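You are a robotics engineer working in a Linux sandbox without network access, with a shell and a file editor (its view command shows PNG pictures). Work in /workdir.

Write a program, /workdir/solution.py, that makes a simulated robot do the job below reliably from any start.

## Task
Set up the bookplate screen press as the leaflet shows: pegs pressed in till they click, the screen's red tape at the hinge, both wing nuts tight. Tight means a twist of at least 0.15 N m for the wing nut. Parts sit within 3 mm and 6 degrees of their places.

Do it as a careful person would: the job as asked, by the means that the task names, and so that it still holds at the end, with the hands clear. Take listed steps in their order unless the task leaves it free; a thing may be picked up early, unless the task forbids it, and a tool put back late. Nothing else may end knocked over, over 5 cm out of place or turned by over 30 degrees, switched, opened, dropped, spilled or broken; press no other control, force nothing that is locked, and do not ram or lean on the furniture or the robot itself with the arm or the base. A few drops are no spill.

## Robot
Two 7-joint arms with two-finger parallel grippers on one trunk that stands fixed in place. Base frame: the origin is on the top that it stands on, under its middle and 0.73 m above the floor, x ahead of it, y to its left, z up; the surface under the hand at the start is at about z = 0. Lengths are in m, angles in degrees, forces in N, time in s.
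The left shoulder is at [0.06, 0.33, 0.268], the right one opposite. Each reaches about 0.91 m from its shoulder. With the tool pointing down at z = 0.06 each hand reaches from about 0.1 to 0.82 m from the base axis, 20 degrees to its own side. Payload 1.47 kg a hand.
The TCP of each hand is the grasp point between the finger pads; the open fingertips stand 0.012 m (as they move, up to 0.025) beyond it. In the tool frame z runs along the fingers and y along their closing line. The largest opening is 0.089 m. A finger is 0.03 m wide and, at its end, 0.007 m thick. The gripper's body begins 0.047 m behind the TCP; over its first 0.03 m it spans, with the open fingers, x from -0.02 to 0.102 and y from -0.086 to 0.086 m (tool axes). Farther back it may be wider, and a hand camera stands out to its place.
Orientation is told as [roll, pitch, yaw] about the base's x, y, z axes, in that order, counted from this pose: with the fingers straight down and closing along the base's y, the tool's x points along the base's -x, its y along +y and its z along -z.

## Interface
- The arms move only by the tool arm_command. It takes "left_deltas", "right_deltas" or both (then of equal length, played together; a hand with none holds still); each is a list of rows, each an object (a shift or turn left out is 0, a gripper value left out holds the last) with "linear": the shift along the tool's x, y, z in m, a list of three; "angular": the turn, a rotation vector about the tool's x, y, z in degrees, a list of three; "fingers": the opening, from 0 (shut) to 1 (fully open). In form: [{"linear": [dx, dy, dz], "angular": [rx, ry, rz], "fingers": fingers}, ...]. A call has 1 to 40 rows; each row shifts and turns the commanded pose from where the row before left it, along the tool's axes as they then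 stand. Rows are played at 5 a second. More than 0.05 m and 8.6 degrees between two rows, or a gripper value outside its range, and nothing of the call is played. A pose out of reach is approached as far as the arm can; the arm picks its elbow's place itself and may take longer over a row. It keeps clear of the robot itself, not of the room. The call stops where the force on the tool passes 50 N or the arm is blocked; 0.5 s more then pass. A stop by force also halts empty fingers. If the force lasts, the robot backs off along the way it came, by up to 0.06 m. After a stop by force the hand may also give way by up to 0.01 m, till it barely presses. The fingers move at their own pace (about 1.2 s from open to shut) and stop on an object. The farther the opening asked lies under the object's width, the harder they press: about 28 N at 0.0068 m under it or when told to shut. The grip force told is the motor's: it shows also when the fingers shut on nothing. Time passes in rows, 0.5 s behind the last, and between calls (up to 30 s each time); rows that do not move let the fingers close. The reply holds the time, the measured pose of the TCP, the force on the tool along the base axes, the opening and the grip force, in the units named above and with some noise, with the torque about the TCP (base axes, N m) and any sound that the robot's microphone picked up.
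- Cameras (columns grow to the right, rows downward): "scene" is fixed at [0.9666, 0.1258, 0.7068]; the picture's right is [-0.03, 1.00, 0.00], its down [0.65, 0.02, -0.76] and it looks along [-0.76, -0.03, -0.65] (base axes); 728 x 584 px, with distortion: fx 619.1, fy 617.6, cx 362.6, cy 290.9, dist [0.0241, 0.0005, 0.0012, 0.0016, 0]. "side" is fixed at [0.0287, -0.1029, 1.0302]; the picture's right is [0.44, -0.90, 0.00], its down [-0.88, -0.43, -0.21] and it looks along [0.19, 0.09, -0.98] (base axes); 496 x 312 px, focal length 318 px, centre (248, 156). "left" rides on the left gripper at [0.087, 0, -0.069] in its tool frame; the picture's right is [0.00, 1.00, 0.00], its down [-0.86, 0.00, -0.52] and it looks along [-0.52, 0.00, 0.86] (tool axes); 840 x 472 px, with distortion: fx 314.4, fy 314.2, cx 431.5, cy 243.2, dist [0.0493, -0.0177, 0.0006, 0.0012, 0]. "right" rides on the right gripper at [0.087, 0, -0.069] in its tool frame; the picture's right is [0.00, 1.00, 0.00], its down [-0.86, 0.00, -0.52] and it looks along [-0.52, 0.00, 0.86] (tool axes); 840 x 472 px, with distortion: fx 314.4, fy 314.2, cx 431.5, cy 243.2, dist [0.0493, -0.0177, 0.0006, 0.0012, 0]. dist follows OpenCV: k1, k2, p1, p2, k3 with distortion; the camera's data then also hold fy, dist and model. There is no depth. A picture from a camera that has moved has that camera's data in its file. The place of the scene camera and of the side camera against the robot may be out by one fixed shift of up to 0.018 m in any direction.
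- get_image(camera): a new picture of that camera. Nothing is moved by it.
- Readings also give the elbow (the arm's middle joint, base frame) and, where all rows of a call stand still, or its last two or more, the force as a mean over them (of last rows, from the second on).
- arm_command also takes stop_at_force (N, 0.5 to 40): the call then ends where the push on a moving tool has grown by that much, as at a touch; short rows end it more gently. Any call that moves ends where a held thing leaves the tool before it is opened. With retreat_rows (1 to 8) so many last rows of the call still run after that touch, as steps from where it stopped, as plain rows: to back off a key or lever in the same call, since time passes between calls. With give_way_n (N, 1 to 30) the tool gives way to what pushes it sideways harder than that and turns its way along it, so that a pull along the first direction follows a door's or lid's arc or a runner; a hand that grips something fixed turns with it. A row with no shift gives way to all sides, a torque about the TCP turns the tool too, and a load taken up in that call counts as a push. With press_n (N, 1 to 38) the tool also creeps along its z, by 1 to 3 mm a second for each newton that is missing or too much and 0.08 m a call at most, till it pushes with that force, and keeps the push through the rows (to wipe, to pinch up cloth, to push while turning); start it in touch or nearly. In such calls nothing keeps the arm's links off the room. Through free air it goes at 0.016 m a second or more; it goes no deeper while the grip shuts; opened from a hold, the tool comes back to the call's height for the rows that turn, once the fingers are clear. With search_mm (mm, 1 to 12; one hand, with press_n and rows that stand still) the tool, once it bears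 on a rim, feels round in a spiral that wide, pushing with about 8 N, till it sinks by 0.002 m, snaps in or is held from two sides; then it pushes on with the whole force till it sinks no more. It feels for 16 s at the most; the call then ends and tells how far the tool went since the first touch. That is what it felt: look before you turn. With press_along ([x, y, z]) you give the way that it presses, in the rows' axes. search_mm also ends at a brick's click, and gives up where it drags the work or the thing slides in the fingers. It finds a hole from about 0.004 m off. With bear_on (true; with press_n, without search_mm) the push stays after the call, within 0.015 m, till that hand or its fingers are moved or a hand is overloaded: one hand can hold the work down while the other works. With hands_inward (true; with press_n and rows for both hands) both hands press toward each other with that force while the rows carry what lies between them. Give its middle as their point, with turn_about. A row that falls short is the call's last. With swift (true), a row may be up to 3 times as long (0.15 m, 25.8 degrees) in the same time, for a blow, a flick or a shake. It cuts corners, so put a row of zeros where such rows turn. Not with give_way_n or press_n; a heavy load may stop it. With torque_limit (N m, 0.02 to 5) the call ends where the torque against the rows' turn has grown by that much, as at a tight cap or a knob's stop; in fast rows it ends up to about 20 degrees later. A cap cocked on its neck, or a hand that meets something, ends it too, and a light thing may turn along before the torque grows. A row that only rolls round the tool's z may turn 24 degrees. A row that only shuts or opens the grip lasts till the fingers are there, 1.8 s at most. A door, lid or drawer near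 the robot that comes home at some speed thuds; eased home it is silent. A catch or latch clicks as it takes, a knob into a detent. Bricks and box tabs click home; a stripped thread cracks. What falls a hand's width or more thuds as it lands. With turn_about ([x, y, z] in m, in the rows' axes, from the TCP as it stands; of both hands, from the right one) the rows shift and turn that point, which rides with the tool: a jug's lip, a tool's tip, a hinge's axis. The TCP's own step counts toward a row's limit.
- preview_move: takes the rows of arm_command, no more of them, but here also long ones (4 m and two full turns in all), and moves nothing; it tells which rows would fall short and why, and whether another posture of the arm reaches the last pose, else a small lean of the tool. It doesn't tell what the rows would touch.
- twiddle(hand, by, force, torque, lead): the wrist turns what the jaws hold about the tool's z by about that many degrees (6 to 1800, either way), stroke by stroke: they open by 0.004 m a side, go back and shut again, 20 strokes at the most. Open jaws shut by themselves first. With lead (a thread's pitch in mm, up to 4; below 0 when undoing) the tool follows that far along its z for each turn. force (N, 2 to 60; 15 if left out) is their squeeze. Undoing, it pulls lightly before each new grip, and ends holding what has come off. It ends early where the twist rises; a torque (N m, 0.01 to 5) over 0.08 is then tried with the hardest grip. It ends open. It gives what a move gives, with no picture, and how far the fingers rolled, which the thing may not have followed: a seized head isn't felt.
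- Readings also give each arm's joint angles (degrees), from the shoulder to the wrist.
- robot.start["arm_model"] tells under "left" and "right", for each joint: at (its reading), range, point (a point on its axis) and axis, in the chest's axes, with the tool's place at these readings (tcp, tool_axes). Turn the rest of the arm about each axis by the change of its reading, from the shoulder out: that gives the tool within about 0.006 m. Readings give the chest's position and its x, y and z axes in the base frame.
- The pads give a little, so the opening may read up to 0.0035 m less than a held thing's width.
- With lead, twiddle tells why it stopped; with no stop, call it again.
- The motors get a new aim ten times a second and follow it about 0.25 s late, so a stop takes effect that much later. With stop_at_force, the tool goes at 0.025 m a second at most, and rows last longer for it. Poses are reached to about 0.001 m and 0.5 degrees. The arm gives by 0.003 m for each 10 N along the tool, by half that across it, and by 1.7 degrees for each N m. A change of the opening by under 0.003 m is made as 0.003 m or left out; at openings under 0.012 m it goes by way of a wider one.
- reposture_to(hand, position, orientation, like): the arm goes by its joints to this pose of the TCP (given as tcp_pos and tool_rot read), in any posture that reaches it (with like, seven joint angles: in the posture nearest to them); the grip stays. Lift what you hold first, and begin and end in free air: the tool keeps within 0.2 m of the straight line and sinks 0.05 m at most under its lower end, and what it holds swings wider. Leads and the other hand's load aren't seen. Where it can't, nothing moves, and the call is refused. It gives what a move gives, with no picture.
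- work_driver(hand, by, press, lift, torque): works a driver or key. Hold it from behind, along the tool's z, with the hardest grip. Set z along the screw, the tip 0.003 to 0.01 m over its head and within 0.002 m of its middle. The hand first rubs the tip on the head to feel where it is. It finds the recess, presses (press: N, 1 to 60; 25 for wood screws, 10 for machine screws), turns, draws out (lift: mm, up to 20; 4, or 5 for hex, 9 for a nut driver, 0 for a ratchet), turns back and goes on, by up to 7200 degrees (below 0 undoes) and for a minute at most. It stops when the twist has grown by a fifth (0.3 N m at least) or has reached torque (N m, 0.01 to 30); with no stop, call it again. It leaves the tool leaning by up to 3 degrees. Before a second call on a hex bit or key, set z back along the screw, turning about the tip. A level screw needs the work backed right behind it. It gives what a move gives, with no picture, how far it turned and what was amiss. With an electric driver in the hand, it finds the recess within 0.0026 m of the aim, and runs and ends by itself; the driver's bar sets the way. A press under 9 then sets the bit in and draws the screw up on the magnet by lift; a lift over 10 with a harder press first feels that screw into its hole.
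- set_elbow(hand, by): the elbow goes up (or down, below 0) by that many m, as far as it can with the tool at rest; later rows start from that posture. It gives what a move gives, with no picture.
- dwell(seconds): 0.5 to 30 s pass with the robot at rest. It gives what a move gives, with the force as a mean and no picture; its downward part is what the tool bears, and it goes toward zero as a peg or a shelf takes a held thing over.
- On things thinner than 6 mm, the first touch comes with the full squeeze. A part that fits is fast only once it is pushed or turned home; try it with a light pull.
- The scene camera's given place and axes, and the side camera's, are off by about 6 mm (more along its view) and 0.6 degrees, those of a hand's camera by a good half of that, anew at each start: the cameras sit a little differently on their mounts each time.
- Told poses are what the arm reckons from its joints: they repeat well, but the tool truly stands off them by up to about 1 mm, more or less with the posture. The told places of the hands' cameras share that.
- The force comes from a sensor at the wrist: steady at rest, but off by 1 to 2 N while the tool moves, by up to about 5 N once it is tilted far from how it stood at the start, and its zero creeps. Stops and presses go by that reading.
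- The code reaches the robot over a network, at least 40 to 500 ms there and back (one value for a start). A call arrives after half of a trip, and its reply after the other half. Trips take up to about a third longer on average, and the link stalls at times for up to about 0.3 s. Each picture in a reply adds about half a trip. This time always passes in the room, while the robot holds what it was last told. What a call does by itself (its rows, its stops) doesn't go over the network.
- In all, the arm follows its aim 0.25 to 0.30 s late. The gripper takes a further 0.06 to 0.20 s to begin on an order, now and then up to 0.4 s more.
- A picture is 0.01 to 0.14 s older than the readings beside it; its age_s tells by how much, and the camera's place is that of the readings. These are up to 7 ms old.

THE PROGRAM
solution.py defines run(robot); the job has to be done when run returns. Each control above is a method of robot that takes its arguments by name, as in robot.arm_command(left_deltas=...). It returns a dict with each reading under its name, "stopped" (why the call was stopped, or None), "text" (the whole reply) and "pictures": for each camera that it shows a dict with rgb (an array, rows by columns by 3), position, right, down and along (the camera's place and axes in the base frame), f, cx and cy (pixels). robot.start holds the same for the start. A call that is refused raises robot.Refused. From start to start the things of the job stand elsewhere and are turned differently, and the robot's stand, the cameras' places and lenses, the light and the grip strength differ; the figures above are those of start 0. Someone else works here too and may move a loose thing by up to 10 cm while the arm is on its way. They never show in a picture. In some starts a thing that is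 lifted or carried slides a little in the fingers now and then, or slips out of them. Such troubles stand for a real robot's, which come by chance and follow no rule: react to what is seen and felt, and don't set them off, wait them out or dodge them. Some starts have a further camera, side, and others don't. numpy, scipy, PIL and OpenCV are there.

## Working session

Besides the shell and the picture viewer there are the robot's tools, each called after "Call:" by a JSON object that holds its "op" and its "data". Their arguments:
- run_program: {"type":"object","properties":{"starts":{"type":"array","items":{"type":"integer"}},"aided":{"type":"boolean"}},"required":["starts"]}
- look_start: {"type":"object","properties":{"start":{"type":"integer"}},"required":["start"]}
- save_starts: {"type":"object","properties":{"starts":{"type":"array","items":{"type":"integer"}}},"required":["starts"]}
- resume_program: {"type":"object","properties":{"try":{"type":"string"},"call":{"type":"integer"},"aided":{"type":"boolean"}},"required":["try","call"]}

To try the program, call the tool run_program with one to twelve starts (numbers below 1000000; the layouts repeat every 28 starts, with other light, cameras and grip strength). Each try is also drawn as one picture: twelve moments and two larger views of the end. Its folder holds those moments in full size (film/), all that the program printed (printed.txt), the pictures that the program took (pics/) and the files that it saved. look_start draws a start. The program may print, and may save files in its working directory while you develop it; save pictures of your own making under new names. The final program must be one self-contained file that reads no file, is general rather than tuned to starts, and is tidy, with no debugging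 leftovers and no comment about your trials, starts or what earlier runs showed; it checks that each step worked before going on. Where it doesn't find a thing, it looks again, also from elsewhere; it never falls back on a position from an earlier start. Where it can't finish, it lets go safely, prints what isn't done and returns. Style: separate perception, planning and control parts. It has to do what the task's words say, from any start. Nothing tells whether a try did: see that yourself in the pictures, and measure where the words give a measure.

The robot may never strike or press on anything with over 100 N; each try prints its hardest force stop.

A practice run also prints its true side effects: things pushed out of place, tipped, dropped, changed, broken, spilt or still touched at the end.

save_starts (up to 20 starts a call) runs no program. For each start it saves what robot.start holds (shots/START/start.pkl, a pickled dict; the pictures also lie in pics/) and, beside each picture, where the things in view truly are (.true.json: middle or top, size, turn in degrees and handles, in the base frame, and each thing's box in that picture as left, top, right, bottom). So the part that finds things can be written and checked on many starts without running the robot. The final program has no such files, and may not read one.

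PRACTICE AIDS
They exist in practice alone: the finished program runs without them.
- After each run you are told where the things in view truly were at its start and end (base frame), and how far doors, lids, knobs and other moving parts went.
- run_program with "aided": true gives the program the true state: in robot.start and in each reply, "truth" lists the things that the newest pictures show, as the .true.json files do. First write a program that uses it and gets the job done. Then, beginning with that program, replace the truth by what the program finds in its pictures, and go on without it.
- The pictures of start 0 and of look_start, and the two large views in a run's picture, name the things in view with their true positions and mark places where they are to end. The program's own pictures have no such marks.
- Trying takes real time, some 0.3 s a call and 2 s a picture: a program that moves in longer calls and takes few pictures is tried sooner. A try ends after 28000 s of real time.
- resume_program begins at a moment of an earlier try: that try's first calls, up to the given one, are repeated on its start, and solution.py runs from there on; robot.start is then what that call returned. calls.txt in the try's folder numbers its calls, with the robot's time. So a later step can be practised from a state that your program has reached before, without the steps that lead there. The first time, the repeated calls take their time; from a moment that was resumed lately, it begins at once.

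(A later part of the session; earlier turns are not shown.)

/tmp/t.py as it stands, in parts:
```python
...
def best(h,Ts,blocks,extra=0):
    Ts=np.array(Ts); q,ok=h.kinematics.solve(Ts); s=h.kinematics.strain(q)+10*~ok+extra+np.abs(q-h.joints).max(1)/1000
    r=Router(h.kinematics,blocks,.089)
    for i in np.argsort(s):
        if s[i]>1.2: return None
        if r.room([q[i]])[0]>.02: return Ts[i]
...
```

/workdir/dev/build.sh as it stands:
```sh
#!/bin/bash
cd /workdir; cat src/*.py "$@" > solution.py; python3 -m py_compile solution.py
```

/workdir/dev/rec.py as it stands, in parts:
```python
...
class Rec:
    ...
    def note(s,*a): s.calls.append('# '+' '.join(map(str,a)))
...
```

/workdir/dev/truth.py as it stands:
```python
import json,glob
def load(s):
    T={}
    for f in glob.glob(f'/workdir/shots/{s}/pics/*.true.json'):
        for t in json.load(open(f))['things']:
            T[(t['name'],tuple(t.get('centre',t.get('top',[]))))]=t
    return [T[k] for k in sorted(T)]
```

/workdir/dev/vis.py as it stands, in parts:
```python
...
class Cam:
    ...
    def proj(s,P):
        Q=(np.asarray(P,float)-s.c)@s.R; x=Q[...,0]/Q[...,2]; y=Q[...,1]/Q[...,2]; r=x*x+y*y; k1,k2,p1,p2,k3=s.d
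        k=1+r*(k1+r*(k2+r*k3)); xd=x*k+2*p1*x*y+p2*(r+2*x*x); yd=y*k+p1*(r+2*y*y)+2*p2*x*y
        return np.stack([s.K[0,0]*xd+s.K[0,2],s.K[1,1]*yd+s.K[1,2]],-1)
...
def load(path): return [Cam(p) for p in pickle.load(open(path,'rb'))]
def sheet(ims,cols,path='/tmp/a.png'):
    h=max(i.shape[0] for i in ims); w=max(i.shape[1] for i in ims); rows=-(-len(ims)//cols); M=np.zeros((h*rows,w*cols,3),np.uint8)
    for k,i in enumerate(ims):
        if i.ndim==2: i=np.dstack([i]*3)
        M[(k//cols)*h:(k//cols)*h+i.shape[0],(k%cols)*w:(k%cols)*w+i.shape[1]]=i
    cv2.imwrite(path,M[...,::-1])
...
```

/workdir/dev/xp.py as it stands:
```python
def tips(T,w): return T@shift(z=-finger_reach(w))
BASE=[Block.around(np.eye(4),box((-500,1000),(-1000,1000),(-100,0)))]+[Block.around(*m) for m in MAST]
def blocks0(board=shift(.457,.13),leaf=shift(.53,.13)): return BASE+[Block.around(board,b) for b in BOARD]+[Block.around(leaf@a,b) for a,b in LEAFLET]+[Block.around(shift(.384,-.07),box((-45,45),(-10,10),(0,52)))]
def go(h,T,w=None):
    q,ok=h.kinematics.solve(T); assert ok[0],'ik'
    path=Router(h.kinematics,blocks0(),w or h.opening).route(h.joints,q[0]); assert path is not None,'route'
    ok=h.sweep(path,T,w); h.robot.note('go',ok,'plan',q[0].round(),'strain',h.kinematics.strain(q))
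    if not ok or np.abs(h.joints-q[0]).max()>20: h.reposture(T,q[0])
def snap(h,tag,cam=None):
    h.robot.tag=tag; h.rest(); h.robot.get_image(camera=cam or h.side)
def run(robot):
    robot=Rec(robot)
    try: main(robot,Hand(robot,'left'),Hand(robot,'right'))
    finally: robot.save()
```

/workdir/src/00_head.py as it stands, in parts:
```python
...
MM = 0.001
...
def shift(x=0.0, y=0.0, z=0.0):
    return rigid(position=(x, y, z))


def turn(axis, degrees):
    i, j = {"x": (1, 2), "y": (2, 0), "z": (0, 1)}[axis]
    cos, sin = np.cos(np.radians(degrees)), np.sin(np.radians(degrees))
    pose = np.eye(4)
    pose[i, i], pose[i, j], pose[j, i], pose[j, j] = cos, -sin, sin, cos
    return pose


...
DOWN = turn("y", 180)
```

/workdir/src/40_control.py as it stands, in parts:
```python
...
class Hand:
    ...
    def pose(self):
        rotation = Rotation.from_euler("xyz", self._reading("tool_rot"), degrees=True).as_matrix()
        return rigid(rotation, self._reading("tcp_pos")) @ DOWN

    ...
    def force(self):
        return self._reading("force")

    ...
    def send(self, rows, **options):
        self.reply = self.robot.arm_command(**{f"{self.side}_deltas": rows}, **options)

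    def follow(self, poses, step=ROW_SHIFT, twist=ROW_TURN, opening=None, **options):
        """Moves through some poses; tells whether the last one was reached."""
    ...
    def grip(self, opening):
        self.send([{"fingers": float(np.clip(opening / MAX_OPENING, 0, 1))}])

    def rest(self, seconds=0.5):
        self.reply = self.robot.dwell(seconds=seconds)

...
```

View /tmp/s0.png

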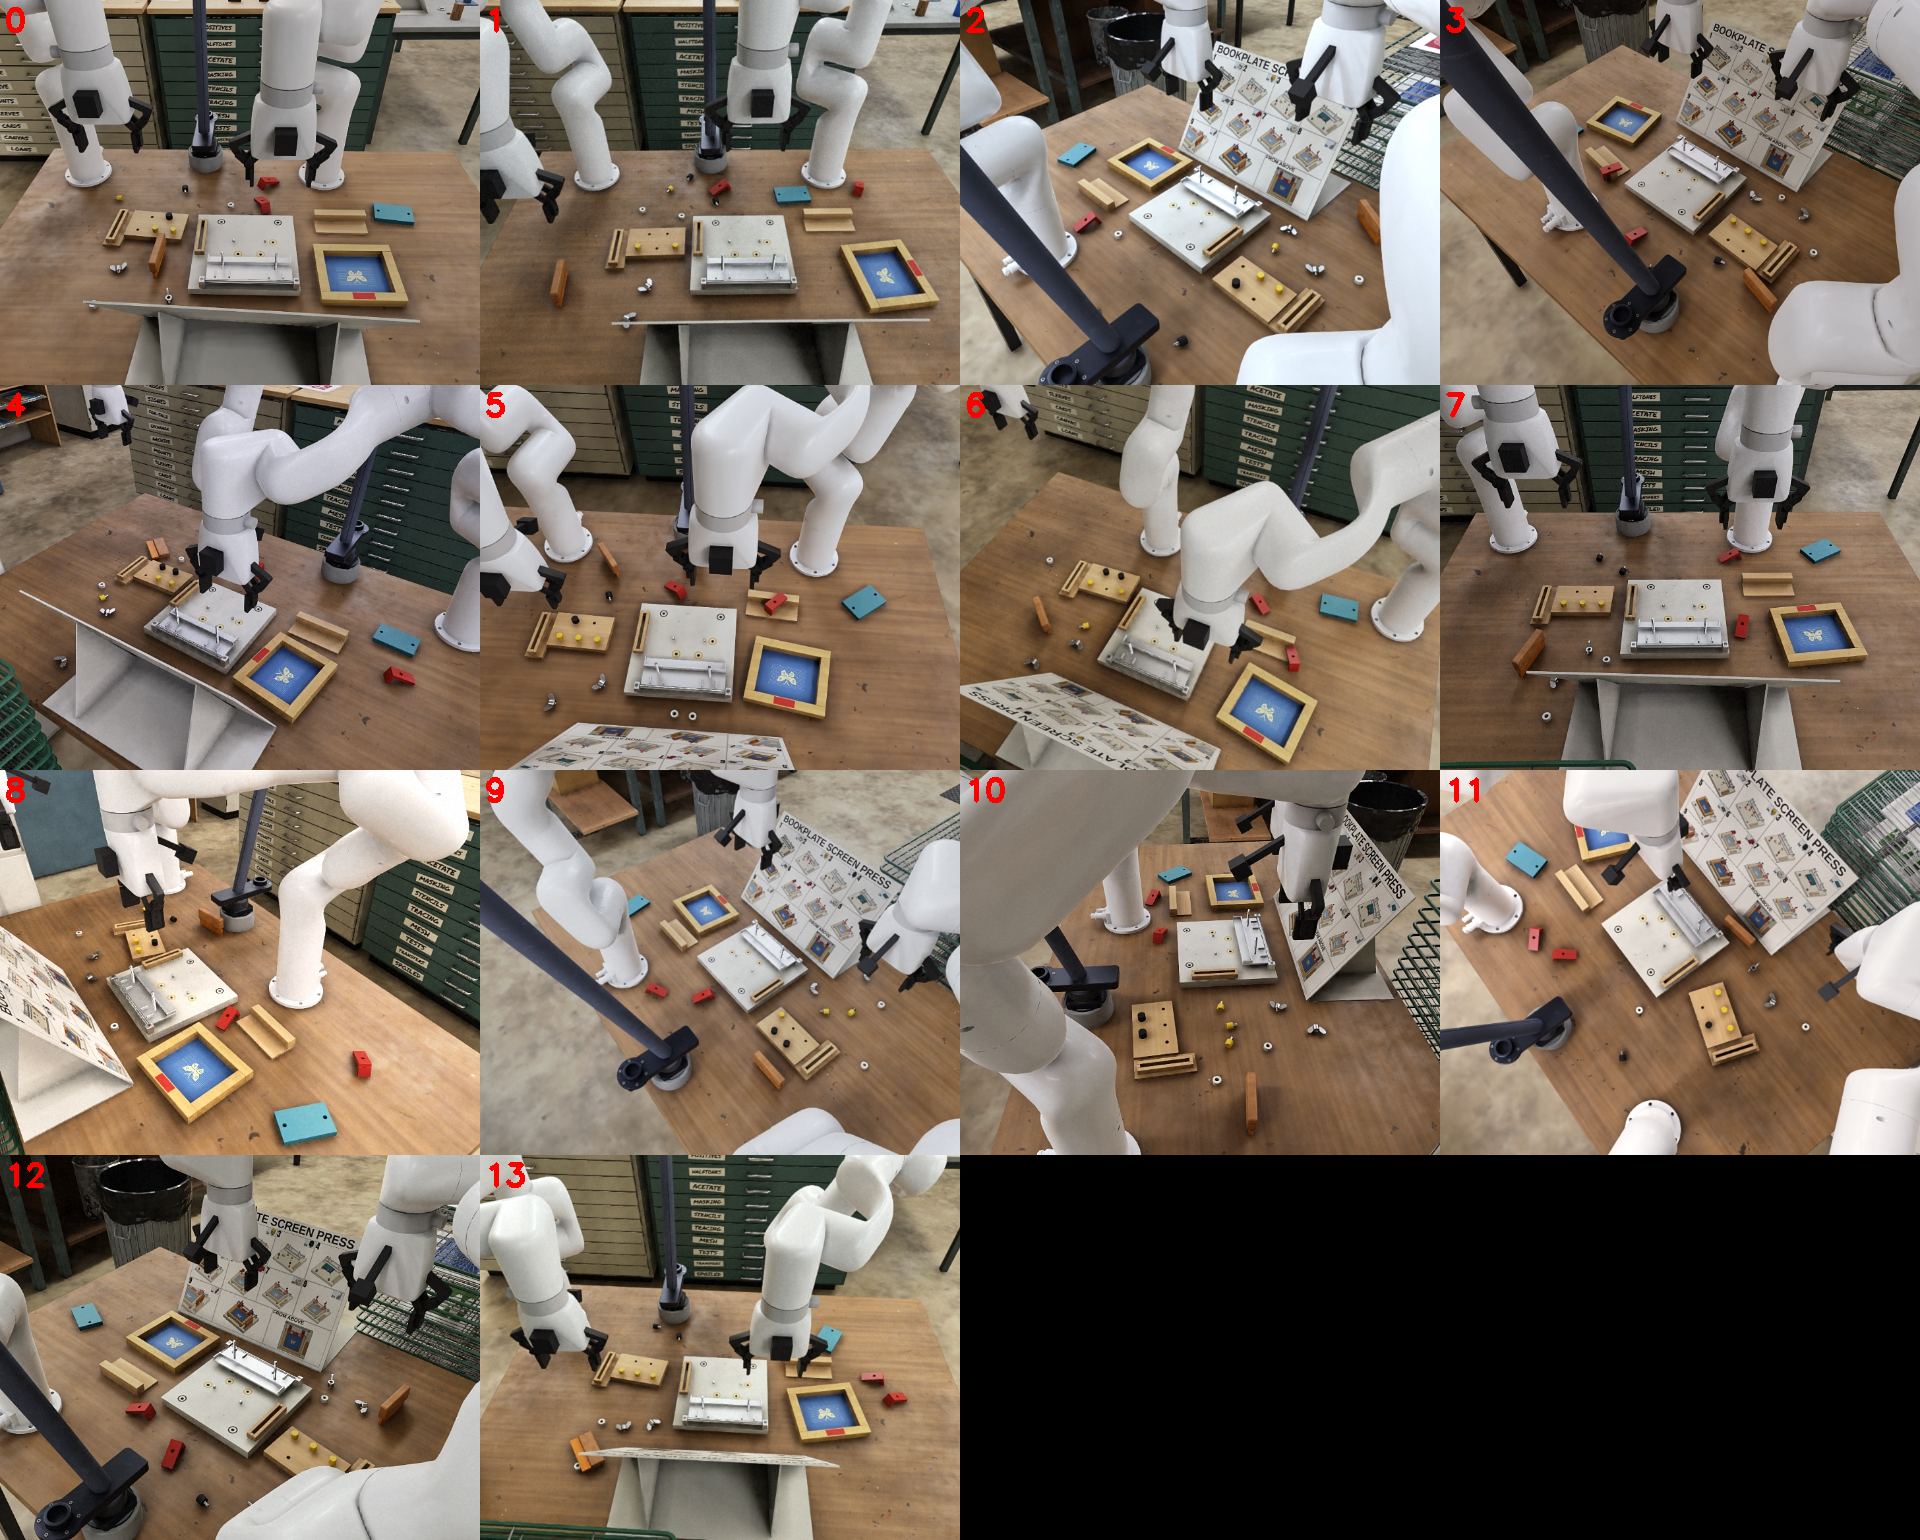

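View /tmp/s1.png

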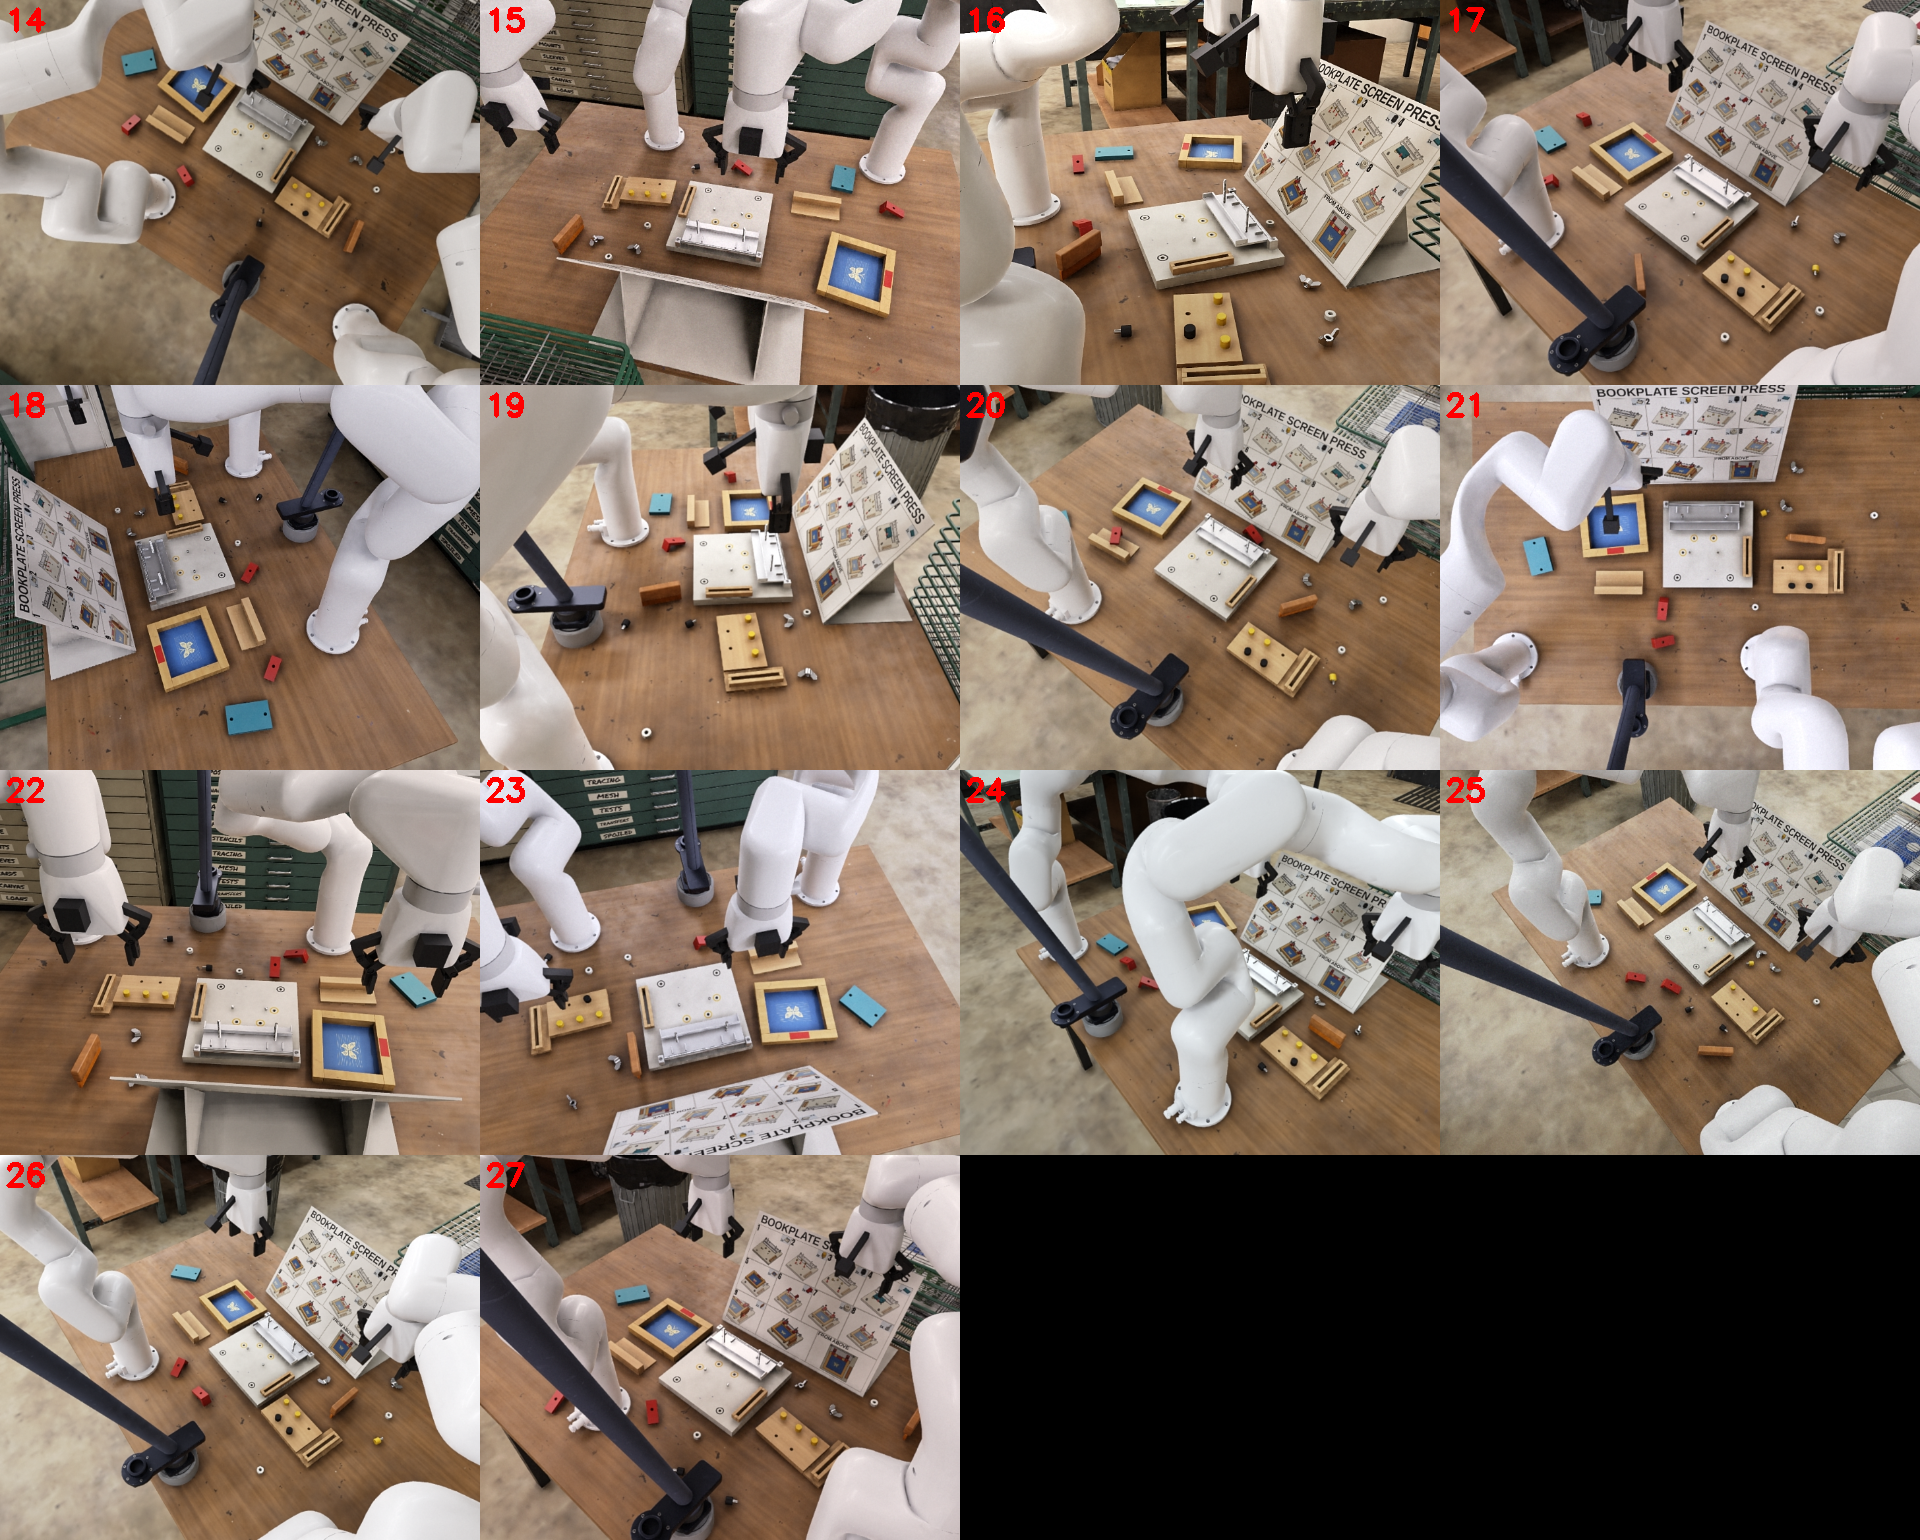

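```bash
cd /workdir; python3 - <<'E'
import sys; sys.path.insert(0,'dev')
from vis import *
import truth
ims=[]
for s in (31,32,33):
    C=load(f'runs/009_start{s}/log.pkl')
    T=truth.load(s%28); hb=[t for t in T if t['name']=='hinge bar']
    piv=[t['pivot'] for c in C for t in c.p['truth'] if t['name']=='hinge bar'][0]
    print(s,piv,[ (t['centre'],t.get('turn')) for t in T if 'leaflet' in t['name']])
    res=.0025; n,m=720,480
    M=np.zeros((m,n,3),np.uint8); best=np.full((m,n),1e9)
    i,j=np.mgrid[0:m,0:n]; P=np.stack([piv[0]+.45-i*res,piv[1]+.9-j*res,0*i],-1)
    for c in C:
        if c.p['tag']!='survey': continue
        uv=c.proj(P).astype(np.float32); Q=(P-c.c)@c.R
        ok=(Q[...,2]>0.05)&(np.abs(Q[...,0]/Q[...,2])<1.4)&(uv[...,0]>0)&(uv[...,0]<839)&(uv[...,1]>0)&(uv[...,1]<455)&~((uv[...,1]>285)&(np.abs(np.abs(uv[...,0]-430)-170)<130))
        d=np.linalg.norm(P-c.c,axis=-1); u=ok&(d<best); best[u]=d[u]
        M[u]=cv2.remap(c.rgb,uv[...,0],uv[...,1],cv2.INTER_LINEAR)[u]
    for k in range(0,n,40): cv2.line(M,(k,0),(k,m),(0,255,255) if k==360 else (90,90,255),1)
    for k in range(20,m,40): cv2.line(M,(0,k),(n,k),(0,255,255) if k==180 else (90,90,255),1)
    ims.append(M)
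sheet(ims,2)
for s in range(28):
    T=truth.load(s); hb=[t for t in T if t['name']=='hinge bar'][0]['pivot']; lf=[t for t in T if 'leaflet' in t['name']]
    P=np.array([t['centre'] for t in T if 'centre' in t and 'leaflet' not in t['name']])-hb
    print(s,np.array(hb[:2])*1e3,((np.array(lf[0]['centre'])-hb)[:2]*1e3).round() if lf else None,(P.min(0)[:2]*1e3).round(),(P.max(0)[:2]*1e3).round())
E
```

```text
31 [0.407, 0.18, 0.032] [([0.571, 0.143, 0.133], None)]
32 [0.457, -0.17, 0.032] [([0.621, -0.122, 0.133], None)]
33 [0.457, 0.03, 0.032] []
0 [457. 130.] [168.   0.] [-355. -347.] [ 42. 357.]
1 [457.  80.] None [-380. -404.] [ 70. 334.]
2 [457. 180.] None [-348. -355.] [132. 424.]
3 [407. 180.] [164. -37.] [-347. -366.] [ 22. 381.]
4 [ 457. -170.] [164.  48.] [-329. -336.] [174. 415.]
5 [457.  30.] None [-333. -297.] [ 47. 414.]
6 [ 457. -170.] [172.   0.] [-369. -408.] [ 73. 360.]
7 [457. 130.] None [-336. -311.] [143. 384.]
8 [407. 180.] None [-326. -396.] [ 51. 424.]
9 [457. 130.] None [-367. -404.] [134. 417.]
10 [407. 180.] [164.  21.] [-293. -432.] [ 59. 381.]
11 [457.  30.] None [-363. -393.] [ 44. 368.]
12 [457.  30.] None [-337. -358.] [ 66. 474.]
13 [407. 180.] [162. -20.] [-335. -327.] [121. 434.]
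14 [457. 180.] None [-300. -371.] [ 72. 396.]
15 [457. -70.] [172.   0.] [-326. -361.] [ 61. 414.]Traceback (most recent call last):
  File "<stdin>", line 24, in <module>
IndexError: list index out of range
```

View /tmp/a.png

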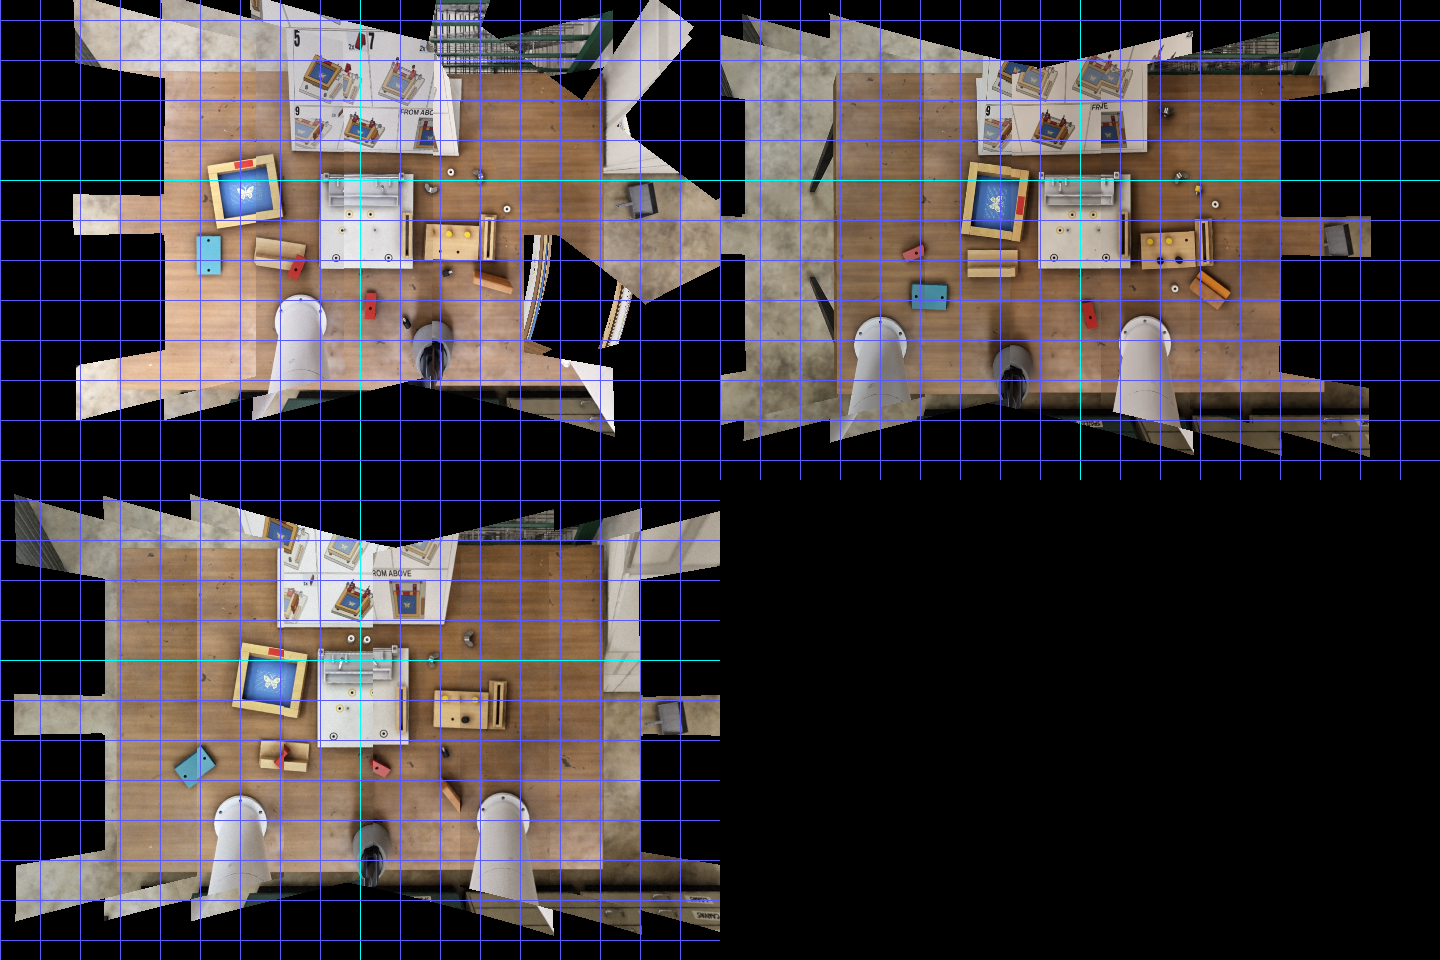

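```bash
cd /workdir
python3 - <<'E'
import sys; sys.path.insert(0,'dev')
import truth
for t in truth.load(0): print({k:v for k,v in t.items() if k!='box'})
E
cat runs/009_start32/trace.txt | sed -n 1,3p | cut -c1-300
```

```text
{'name': 'black rest peg', 'centre': [0.136, -0.044, 0.008], 'size': [0.016, 0.016, 0.024], 'yaw': 10.0, 'tilt': 90, 'foot_top_z': [0.0, 0.016]}
{'name': 'black rest peg', 'centre': [0.254, -0.067, 0.016], 'size': [0.016, 0.016, 0.024], 'yaw': -95.0, 'tilt': 0, 'foot_top_z': [0.004, 0.028]}
{'name': 'bookplate screen', 'centre': [0.411, 0.36, 0.01], 'size': [0.17, 0.15, 0.02], 'yaw': -90.0, 'tilt': 0, 'foot_top_z': [0.0, 0.02]}
{'name': 'hinge bar', 'centre': [0.427, 0.13, 0.034], 'moves': 'turns', 'axis': [0.0, 1.0, 0.0], 'pivot': [0.457, 0.13, 0.032], 'now': -0.0, 'shut_open': [0.0, 70.0]}
{'name': 'leaflet', 'centre': [0.625, 0.13, 0.133], 'size': [0.42, 0.193, 0.265], 'yaw': -92.0, 'tilt': 0, 'foot_top_z': [0.0, 0.265]}
{'name': 'red clamp jaw', 'centre': [0.102, 0.18, 0.005], 'size': [0.024, 0.054, 0.028], 'yaw': -146.0, 'tilt': 23, 'foot_top_z': [-0.018, 0.029]}
{'name': 'red clamp jaw', 'centre': [0.19, 0.162, 0.005], 'size': [0.024, 0.054, 0.028], 'yaw': -69.0, 'tilt': 23, 'foot_top_z': [-0.018, 0.029]}
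{'name': 'small squeegee', 'centre': [0.384, -0.07, 0.026], 'size': [0.016, 0.09, 0.052], 'yaw': -94.0, 'tilt': 0, 'foot_top_z': [0.0, 0.052]}
{'name': 'teal platen', 'centre': [0.218, 0.487, 0.006], 'size': [0.092, 0.058, 0.012], 'yaw': -98.0, 'tilt': 0, 'foot_top_z': [0.0, 0.012]}
{'name': 'white spacer', 'centre': [0.194, 0.081, 0.005], 'size': [0.016, 0.015, 0.009], 'yaw': 175.0, 'tilt': 0, 'foot_top_z': [0.0, 0.009]}
{'name': 'white spacer', 'centre': [0.499, -0.184, 0.005], 'size': [0.016, 0.015, 0.009], 'yaw': -28.0, 'tilt': 0, 'foot_top_z': [0.0, 0.009]}
{'name': 'wing nut', 'centre': [0.405, -0.156, 0.007], 'size': [0.014, 0.036, 0.02], 'yaw': -163.0, 'tilt': 90, 'foot_top_z': [0.0, 0.014]}
{'name': 'wing nut', 'centre': [0.483, -0.033, 0.01], 'size': [0.014, 0.036, 0.02], 'yaw': -74.0, 'tilt': 0, 'foot_top_z': [0.0, 0.02]}
{'name': 'yellow register peg', 'centre': [0.172, -0.217, 0.007], 'size': [0.014, 0.014, 0.023], 'yaw': -94.0, 'tilt': 90, 'foot_top_z': [0.0, 0.014]}
{'name': 'yellow register peg', 'centre': [0.298, -0.093, 0.016], 'size': [0.014, 0.014, 0.023], 'yaw': -95.0, 'tilt': 0, 'foot_top_z': [0.004, 0.027]}
{'name': 'yellow register peg', 'centre': [0.302, -0.049, 0.016], 'size': [0.014, 0.014, 0.023], 'yaw': -95.0, 'tilt': 0, 'foot_top_z': [0.004, 0.027]}
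1 5.8 arm_c l 21 {} p[319.3 608.  255.5] r[0.1, 20.1, 90.2] F[0.4, -0.3, -0.3] M[0.03, 0.06, -0.03] w88.7/0.1 q[  -7   -7  -45  117    7   84 -143] {}
# go True plan [ -54.   -5.   -0.  117.   12.   85. -147.] strain [0.1]
2 7.0 dwell l 0 {'seconds': 0.5} p[319.3 607.9 255.4] r[0.1, 20.1, 90.2] F[0.5, -0.2, -0.2] M[0.01, 0.07, -0.03] w88.7/0.2 q[  -7   -7  -45  117    7   84 -143] {}
```

```bash
cd /workdir; cat >> dev/xp.py <<'E'
def at(x,y,z,yaw,w,pitch=0): return tips(shift(x*MM,y*MM,z*MM)@turn('z',yaw)@turn('y',pitch)@DOWN,w*MM)
def up(T,d): return shift(z=d*MM)@T
def pick(h,x,y,z,yaw,w,w0=None,pitch=0):
    T=at(x,y,z,yaw,w,pitch); go(h,up(T,60),(w0 or w+14)*MM); h.follow([up(T,8)]); h.follow([T],step=.004,stop_at_force=10); h.grip(0); h.rest(); h.follow([up(T,15)],step=.005); h.follow([up(T,80)]); return T
def truth(robot,name,cam):
    r=robot.get_image(camera=cam); robot.note('TRUTH',[(t['name'],t['centre'],t.get('yaw'),t.get('tilt'),t.get('now')) for t in r['truth'] if any(n in t['name'] for n in name.split())])
E
cat > dev/e1.py <<'E'
def main(robot,L,R):
    go(L,at(250,480,200,90,80))
    for (src,dst,w,off) in (((302,-49),(372,105),14,0),((298,-93),(372,155),14,2),((254,-67),(270,62),16,1)):
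        robot.note('PEG',dst)
        pick(R,*src,16,-30,w)
        snap(R,'inhand')
        T=at(dst[0]+off,dst[1],22,0,w)
        go(R,up(T,50)); R.follow([up(T,14)]); snap(R,'above')
        ok=R.follow([up(T,8)],step=.002,stop_at_force=4); R.rest()
        if not ok:
            R.send([{}]*5,press_n=12,search_mm=4); R.aim=R.pose; R.rest(); T[:2,3]=R.pose[:2,3]
        for z in (6,4,2,1,0,-1,-2,-3,-4,-5,-6,-7):
            R.follow([up(T,z)]); 
            if R.force[2]>25: break
        snap(R,'in'); R.follow([up(T,0)]); R.grip(.026); R.follow([up(T,25)]); R.grip(0); 
        P=at(*dst,20+(13 if w==14 else 14),0,0)
        R.follow([up(P,-3)],step=.004,stop_at_force=5); R.rest()
        R.send([{}]*10,press_n=36); R.aim=R.pose; R.rest(); R.follow([up(P,60)],opening=.05); snap(R,'after'); truth(robot,'peg','right')
E
dev/build.sh dev/rec.py dev/xp.py dev/e1.py
```

```text
(no output)
```

Call:
{"op": "run_program", "data": {"starts": [0], "aided": true}}

```text
start 0: the program ran to its end; ended at 148 s after 129 calls; force stops 2, the hardest at 137 N; side effects: none; picture: runs/010_start0/film.png
truly, at the start (base frame, m): teal platen middle [0.218, 0.487, 0.006], turned -98.0 degrees; bookplate screen middle [0.411, 0.36, 0.01], turned -90.0 degrees; red clamp jaw middle [0.102, 0.18, 0.005], turned -146.0 degrees; white spacer middle [0.499, -0.184, 0.005], turned -28.0 degrees; red clamp jaw middle [0.19, 0.162, 0.005], turned -69.0 degrees; white spacer middle [0.194, 0.081, 0.005], turned 175.0 degrees; small squeegee middle [0.384, -0.07, 0.026], turned -94.0 degrees; yellow register peg middle [0.302, -0.049, 0.016], turned -95.0 degrees; yellow register peg middle [0.298, -0.093, 0.016], turned -95.0 degrees; yellow register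 peg middle [0.172, -0.217, 0.007], turned -94.0 degrees; black rest peg middle [0.254, -0.067, 0.016], turned -95.0 degrees; black rest peg middle [0.136, -0.044, 0.008], turned 10.0 degrees; wing nut middle [0.483, -0.033, 0.01], turned -74.0 degrees; wing nut middle [0.405, -0.156, 0.007], turned -163.0 degrees; hinge bar middle [0.427, 0.13, 0.034], turned to -0.0 degrees (shut 0.0, open 70.0); leaflet middle [0.625, 0.13, 0.133], turned -92.0 degrees
truly, at the end (base frame, m): teal platen middle [0.218, 0.487, 0.006], turned -98.0 degrees; bookplate screen middle [0.411, 0.36, 0.01], turned -90.0 degrees; red clamp jaw middle [0.102, 0.18, 0.005], turned -146.0 degrees; white spacer middle [0.499, -0.184, 0.005], turned -28.0 degrees; red clamp jaw middle [0.19, 0.162, 0.005], turned -69.0 degrees; white spacer middle [0.194, 0.081, 0.005], turned 175.0 degrees; small squeegee middle [0.384, -0.07, 0.026], turned -94.0 degrees; yellow register peg middle [0.372, 0.105, 0.022], turned -57.0 degrees; yellow register peg middle [0.372, 0.155, 0.022], turned -67.0 degrees; yellow register peg middle [0.172, -0.217, 0.007], turned -94.0 degrees; black rest peg middle [0.27, 0.063, 0.026], turned -66.0 degrees; black rest peg middle [0.136, -0.044, 0.008], turned 10.0 degrees; wing nut middle [0.483, -0.033, 0.01], turned -74.0 degrees; wing nut middle [0.405, -0.156, 0.007], turned -163.0 degrees; screen press board middle [0.356, 0.12, 0.02], turned -90.0 degrees; hinge bar middle [0.427, 0.13, 0.034], turned to -0.0 degrees (shut 0.0, open 70.0)
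truly, parts that move: hinge bar turns from 0 (shut) to 70 (open) degrees: -0 at the start, -0 to -0 on the way, -0 at the end
```

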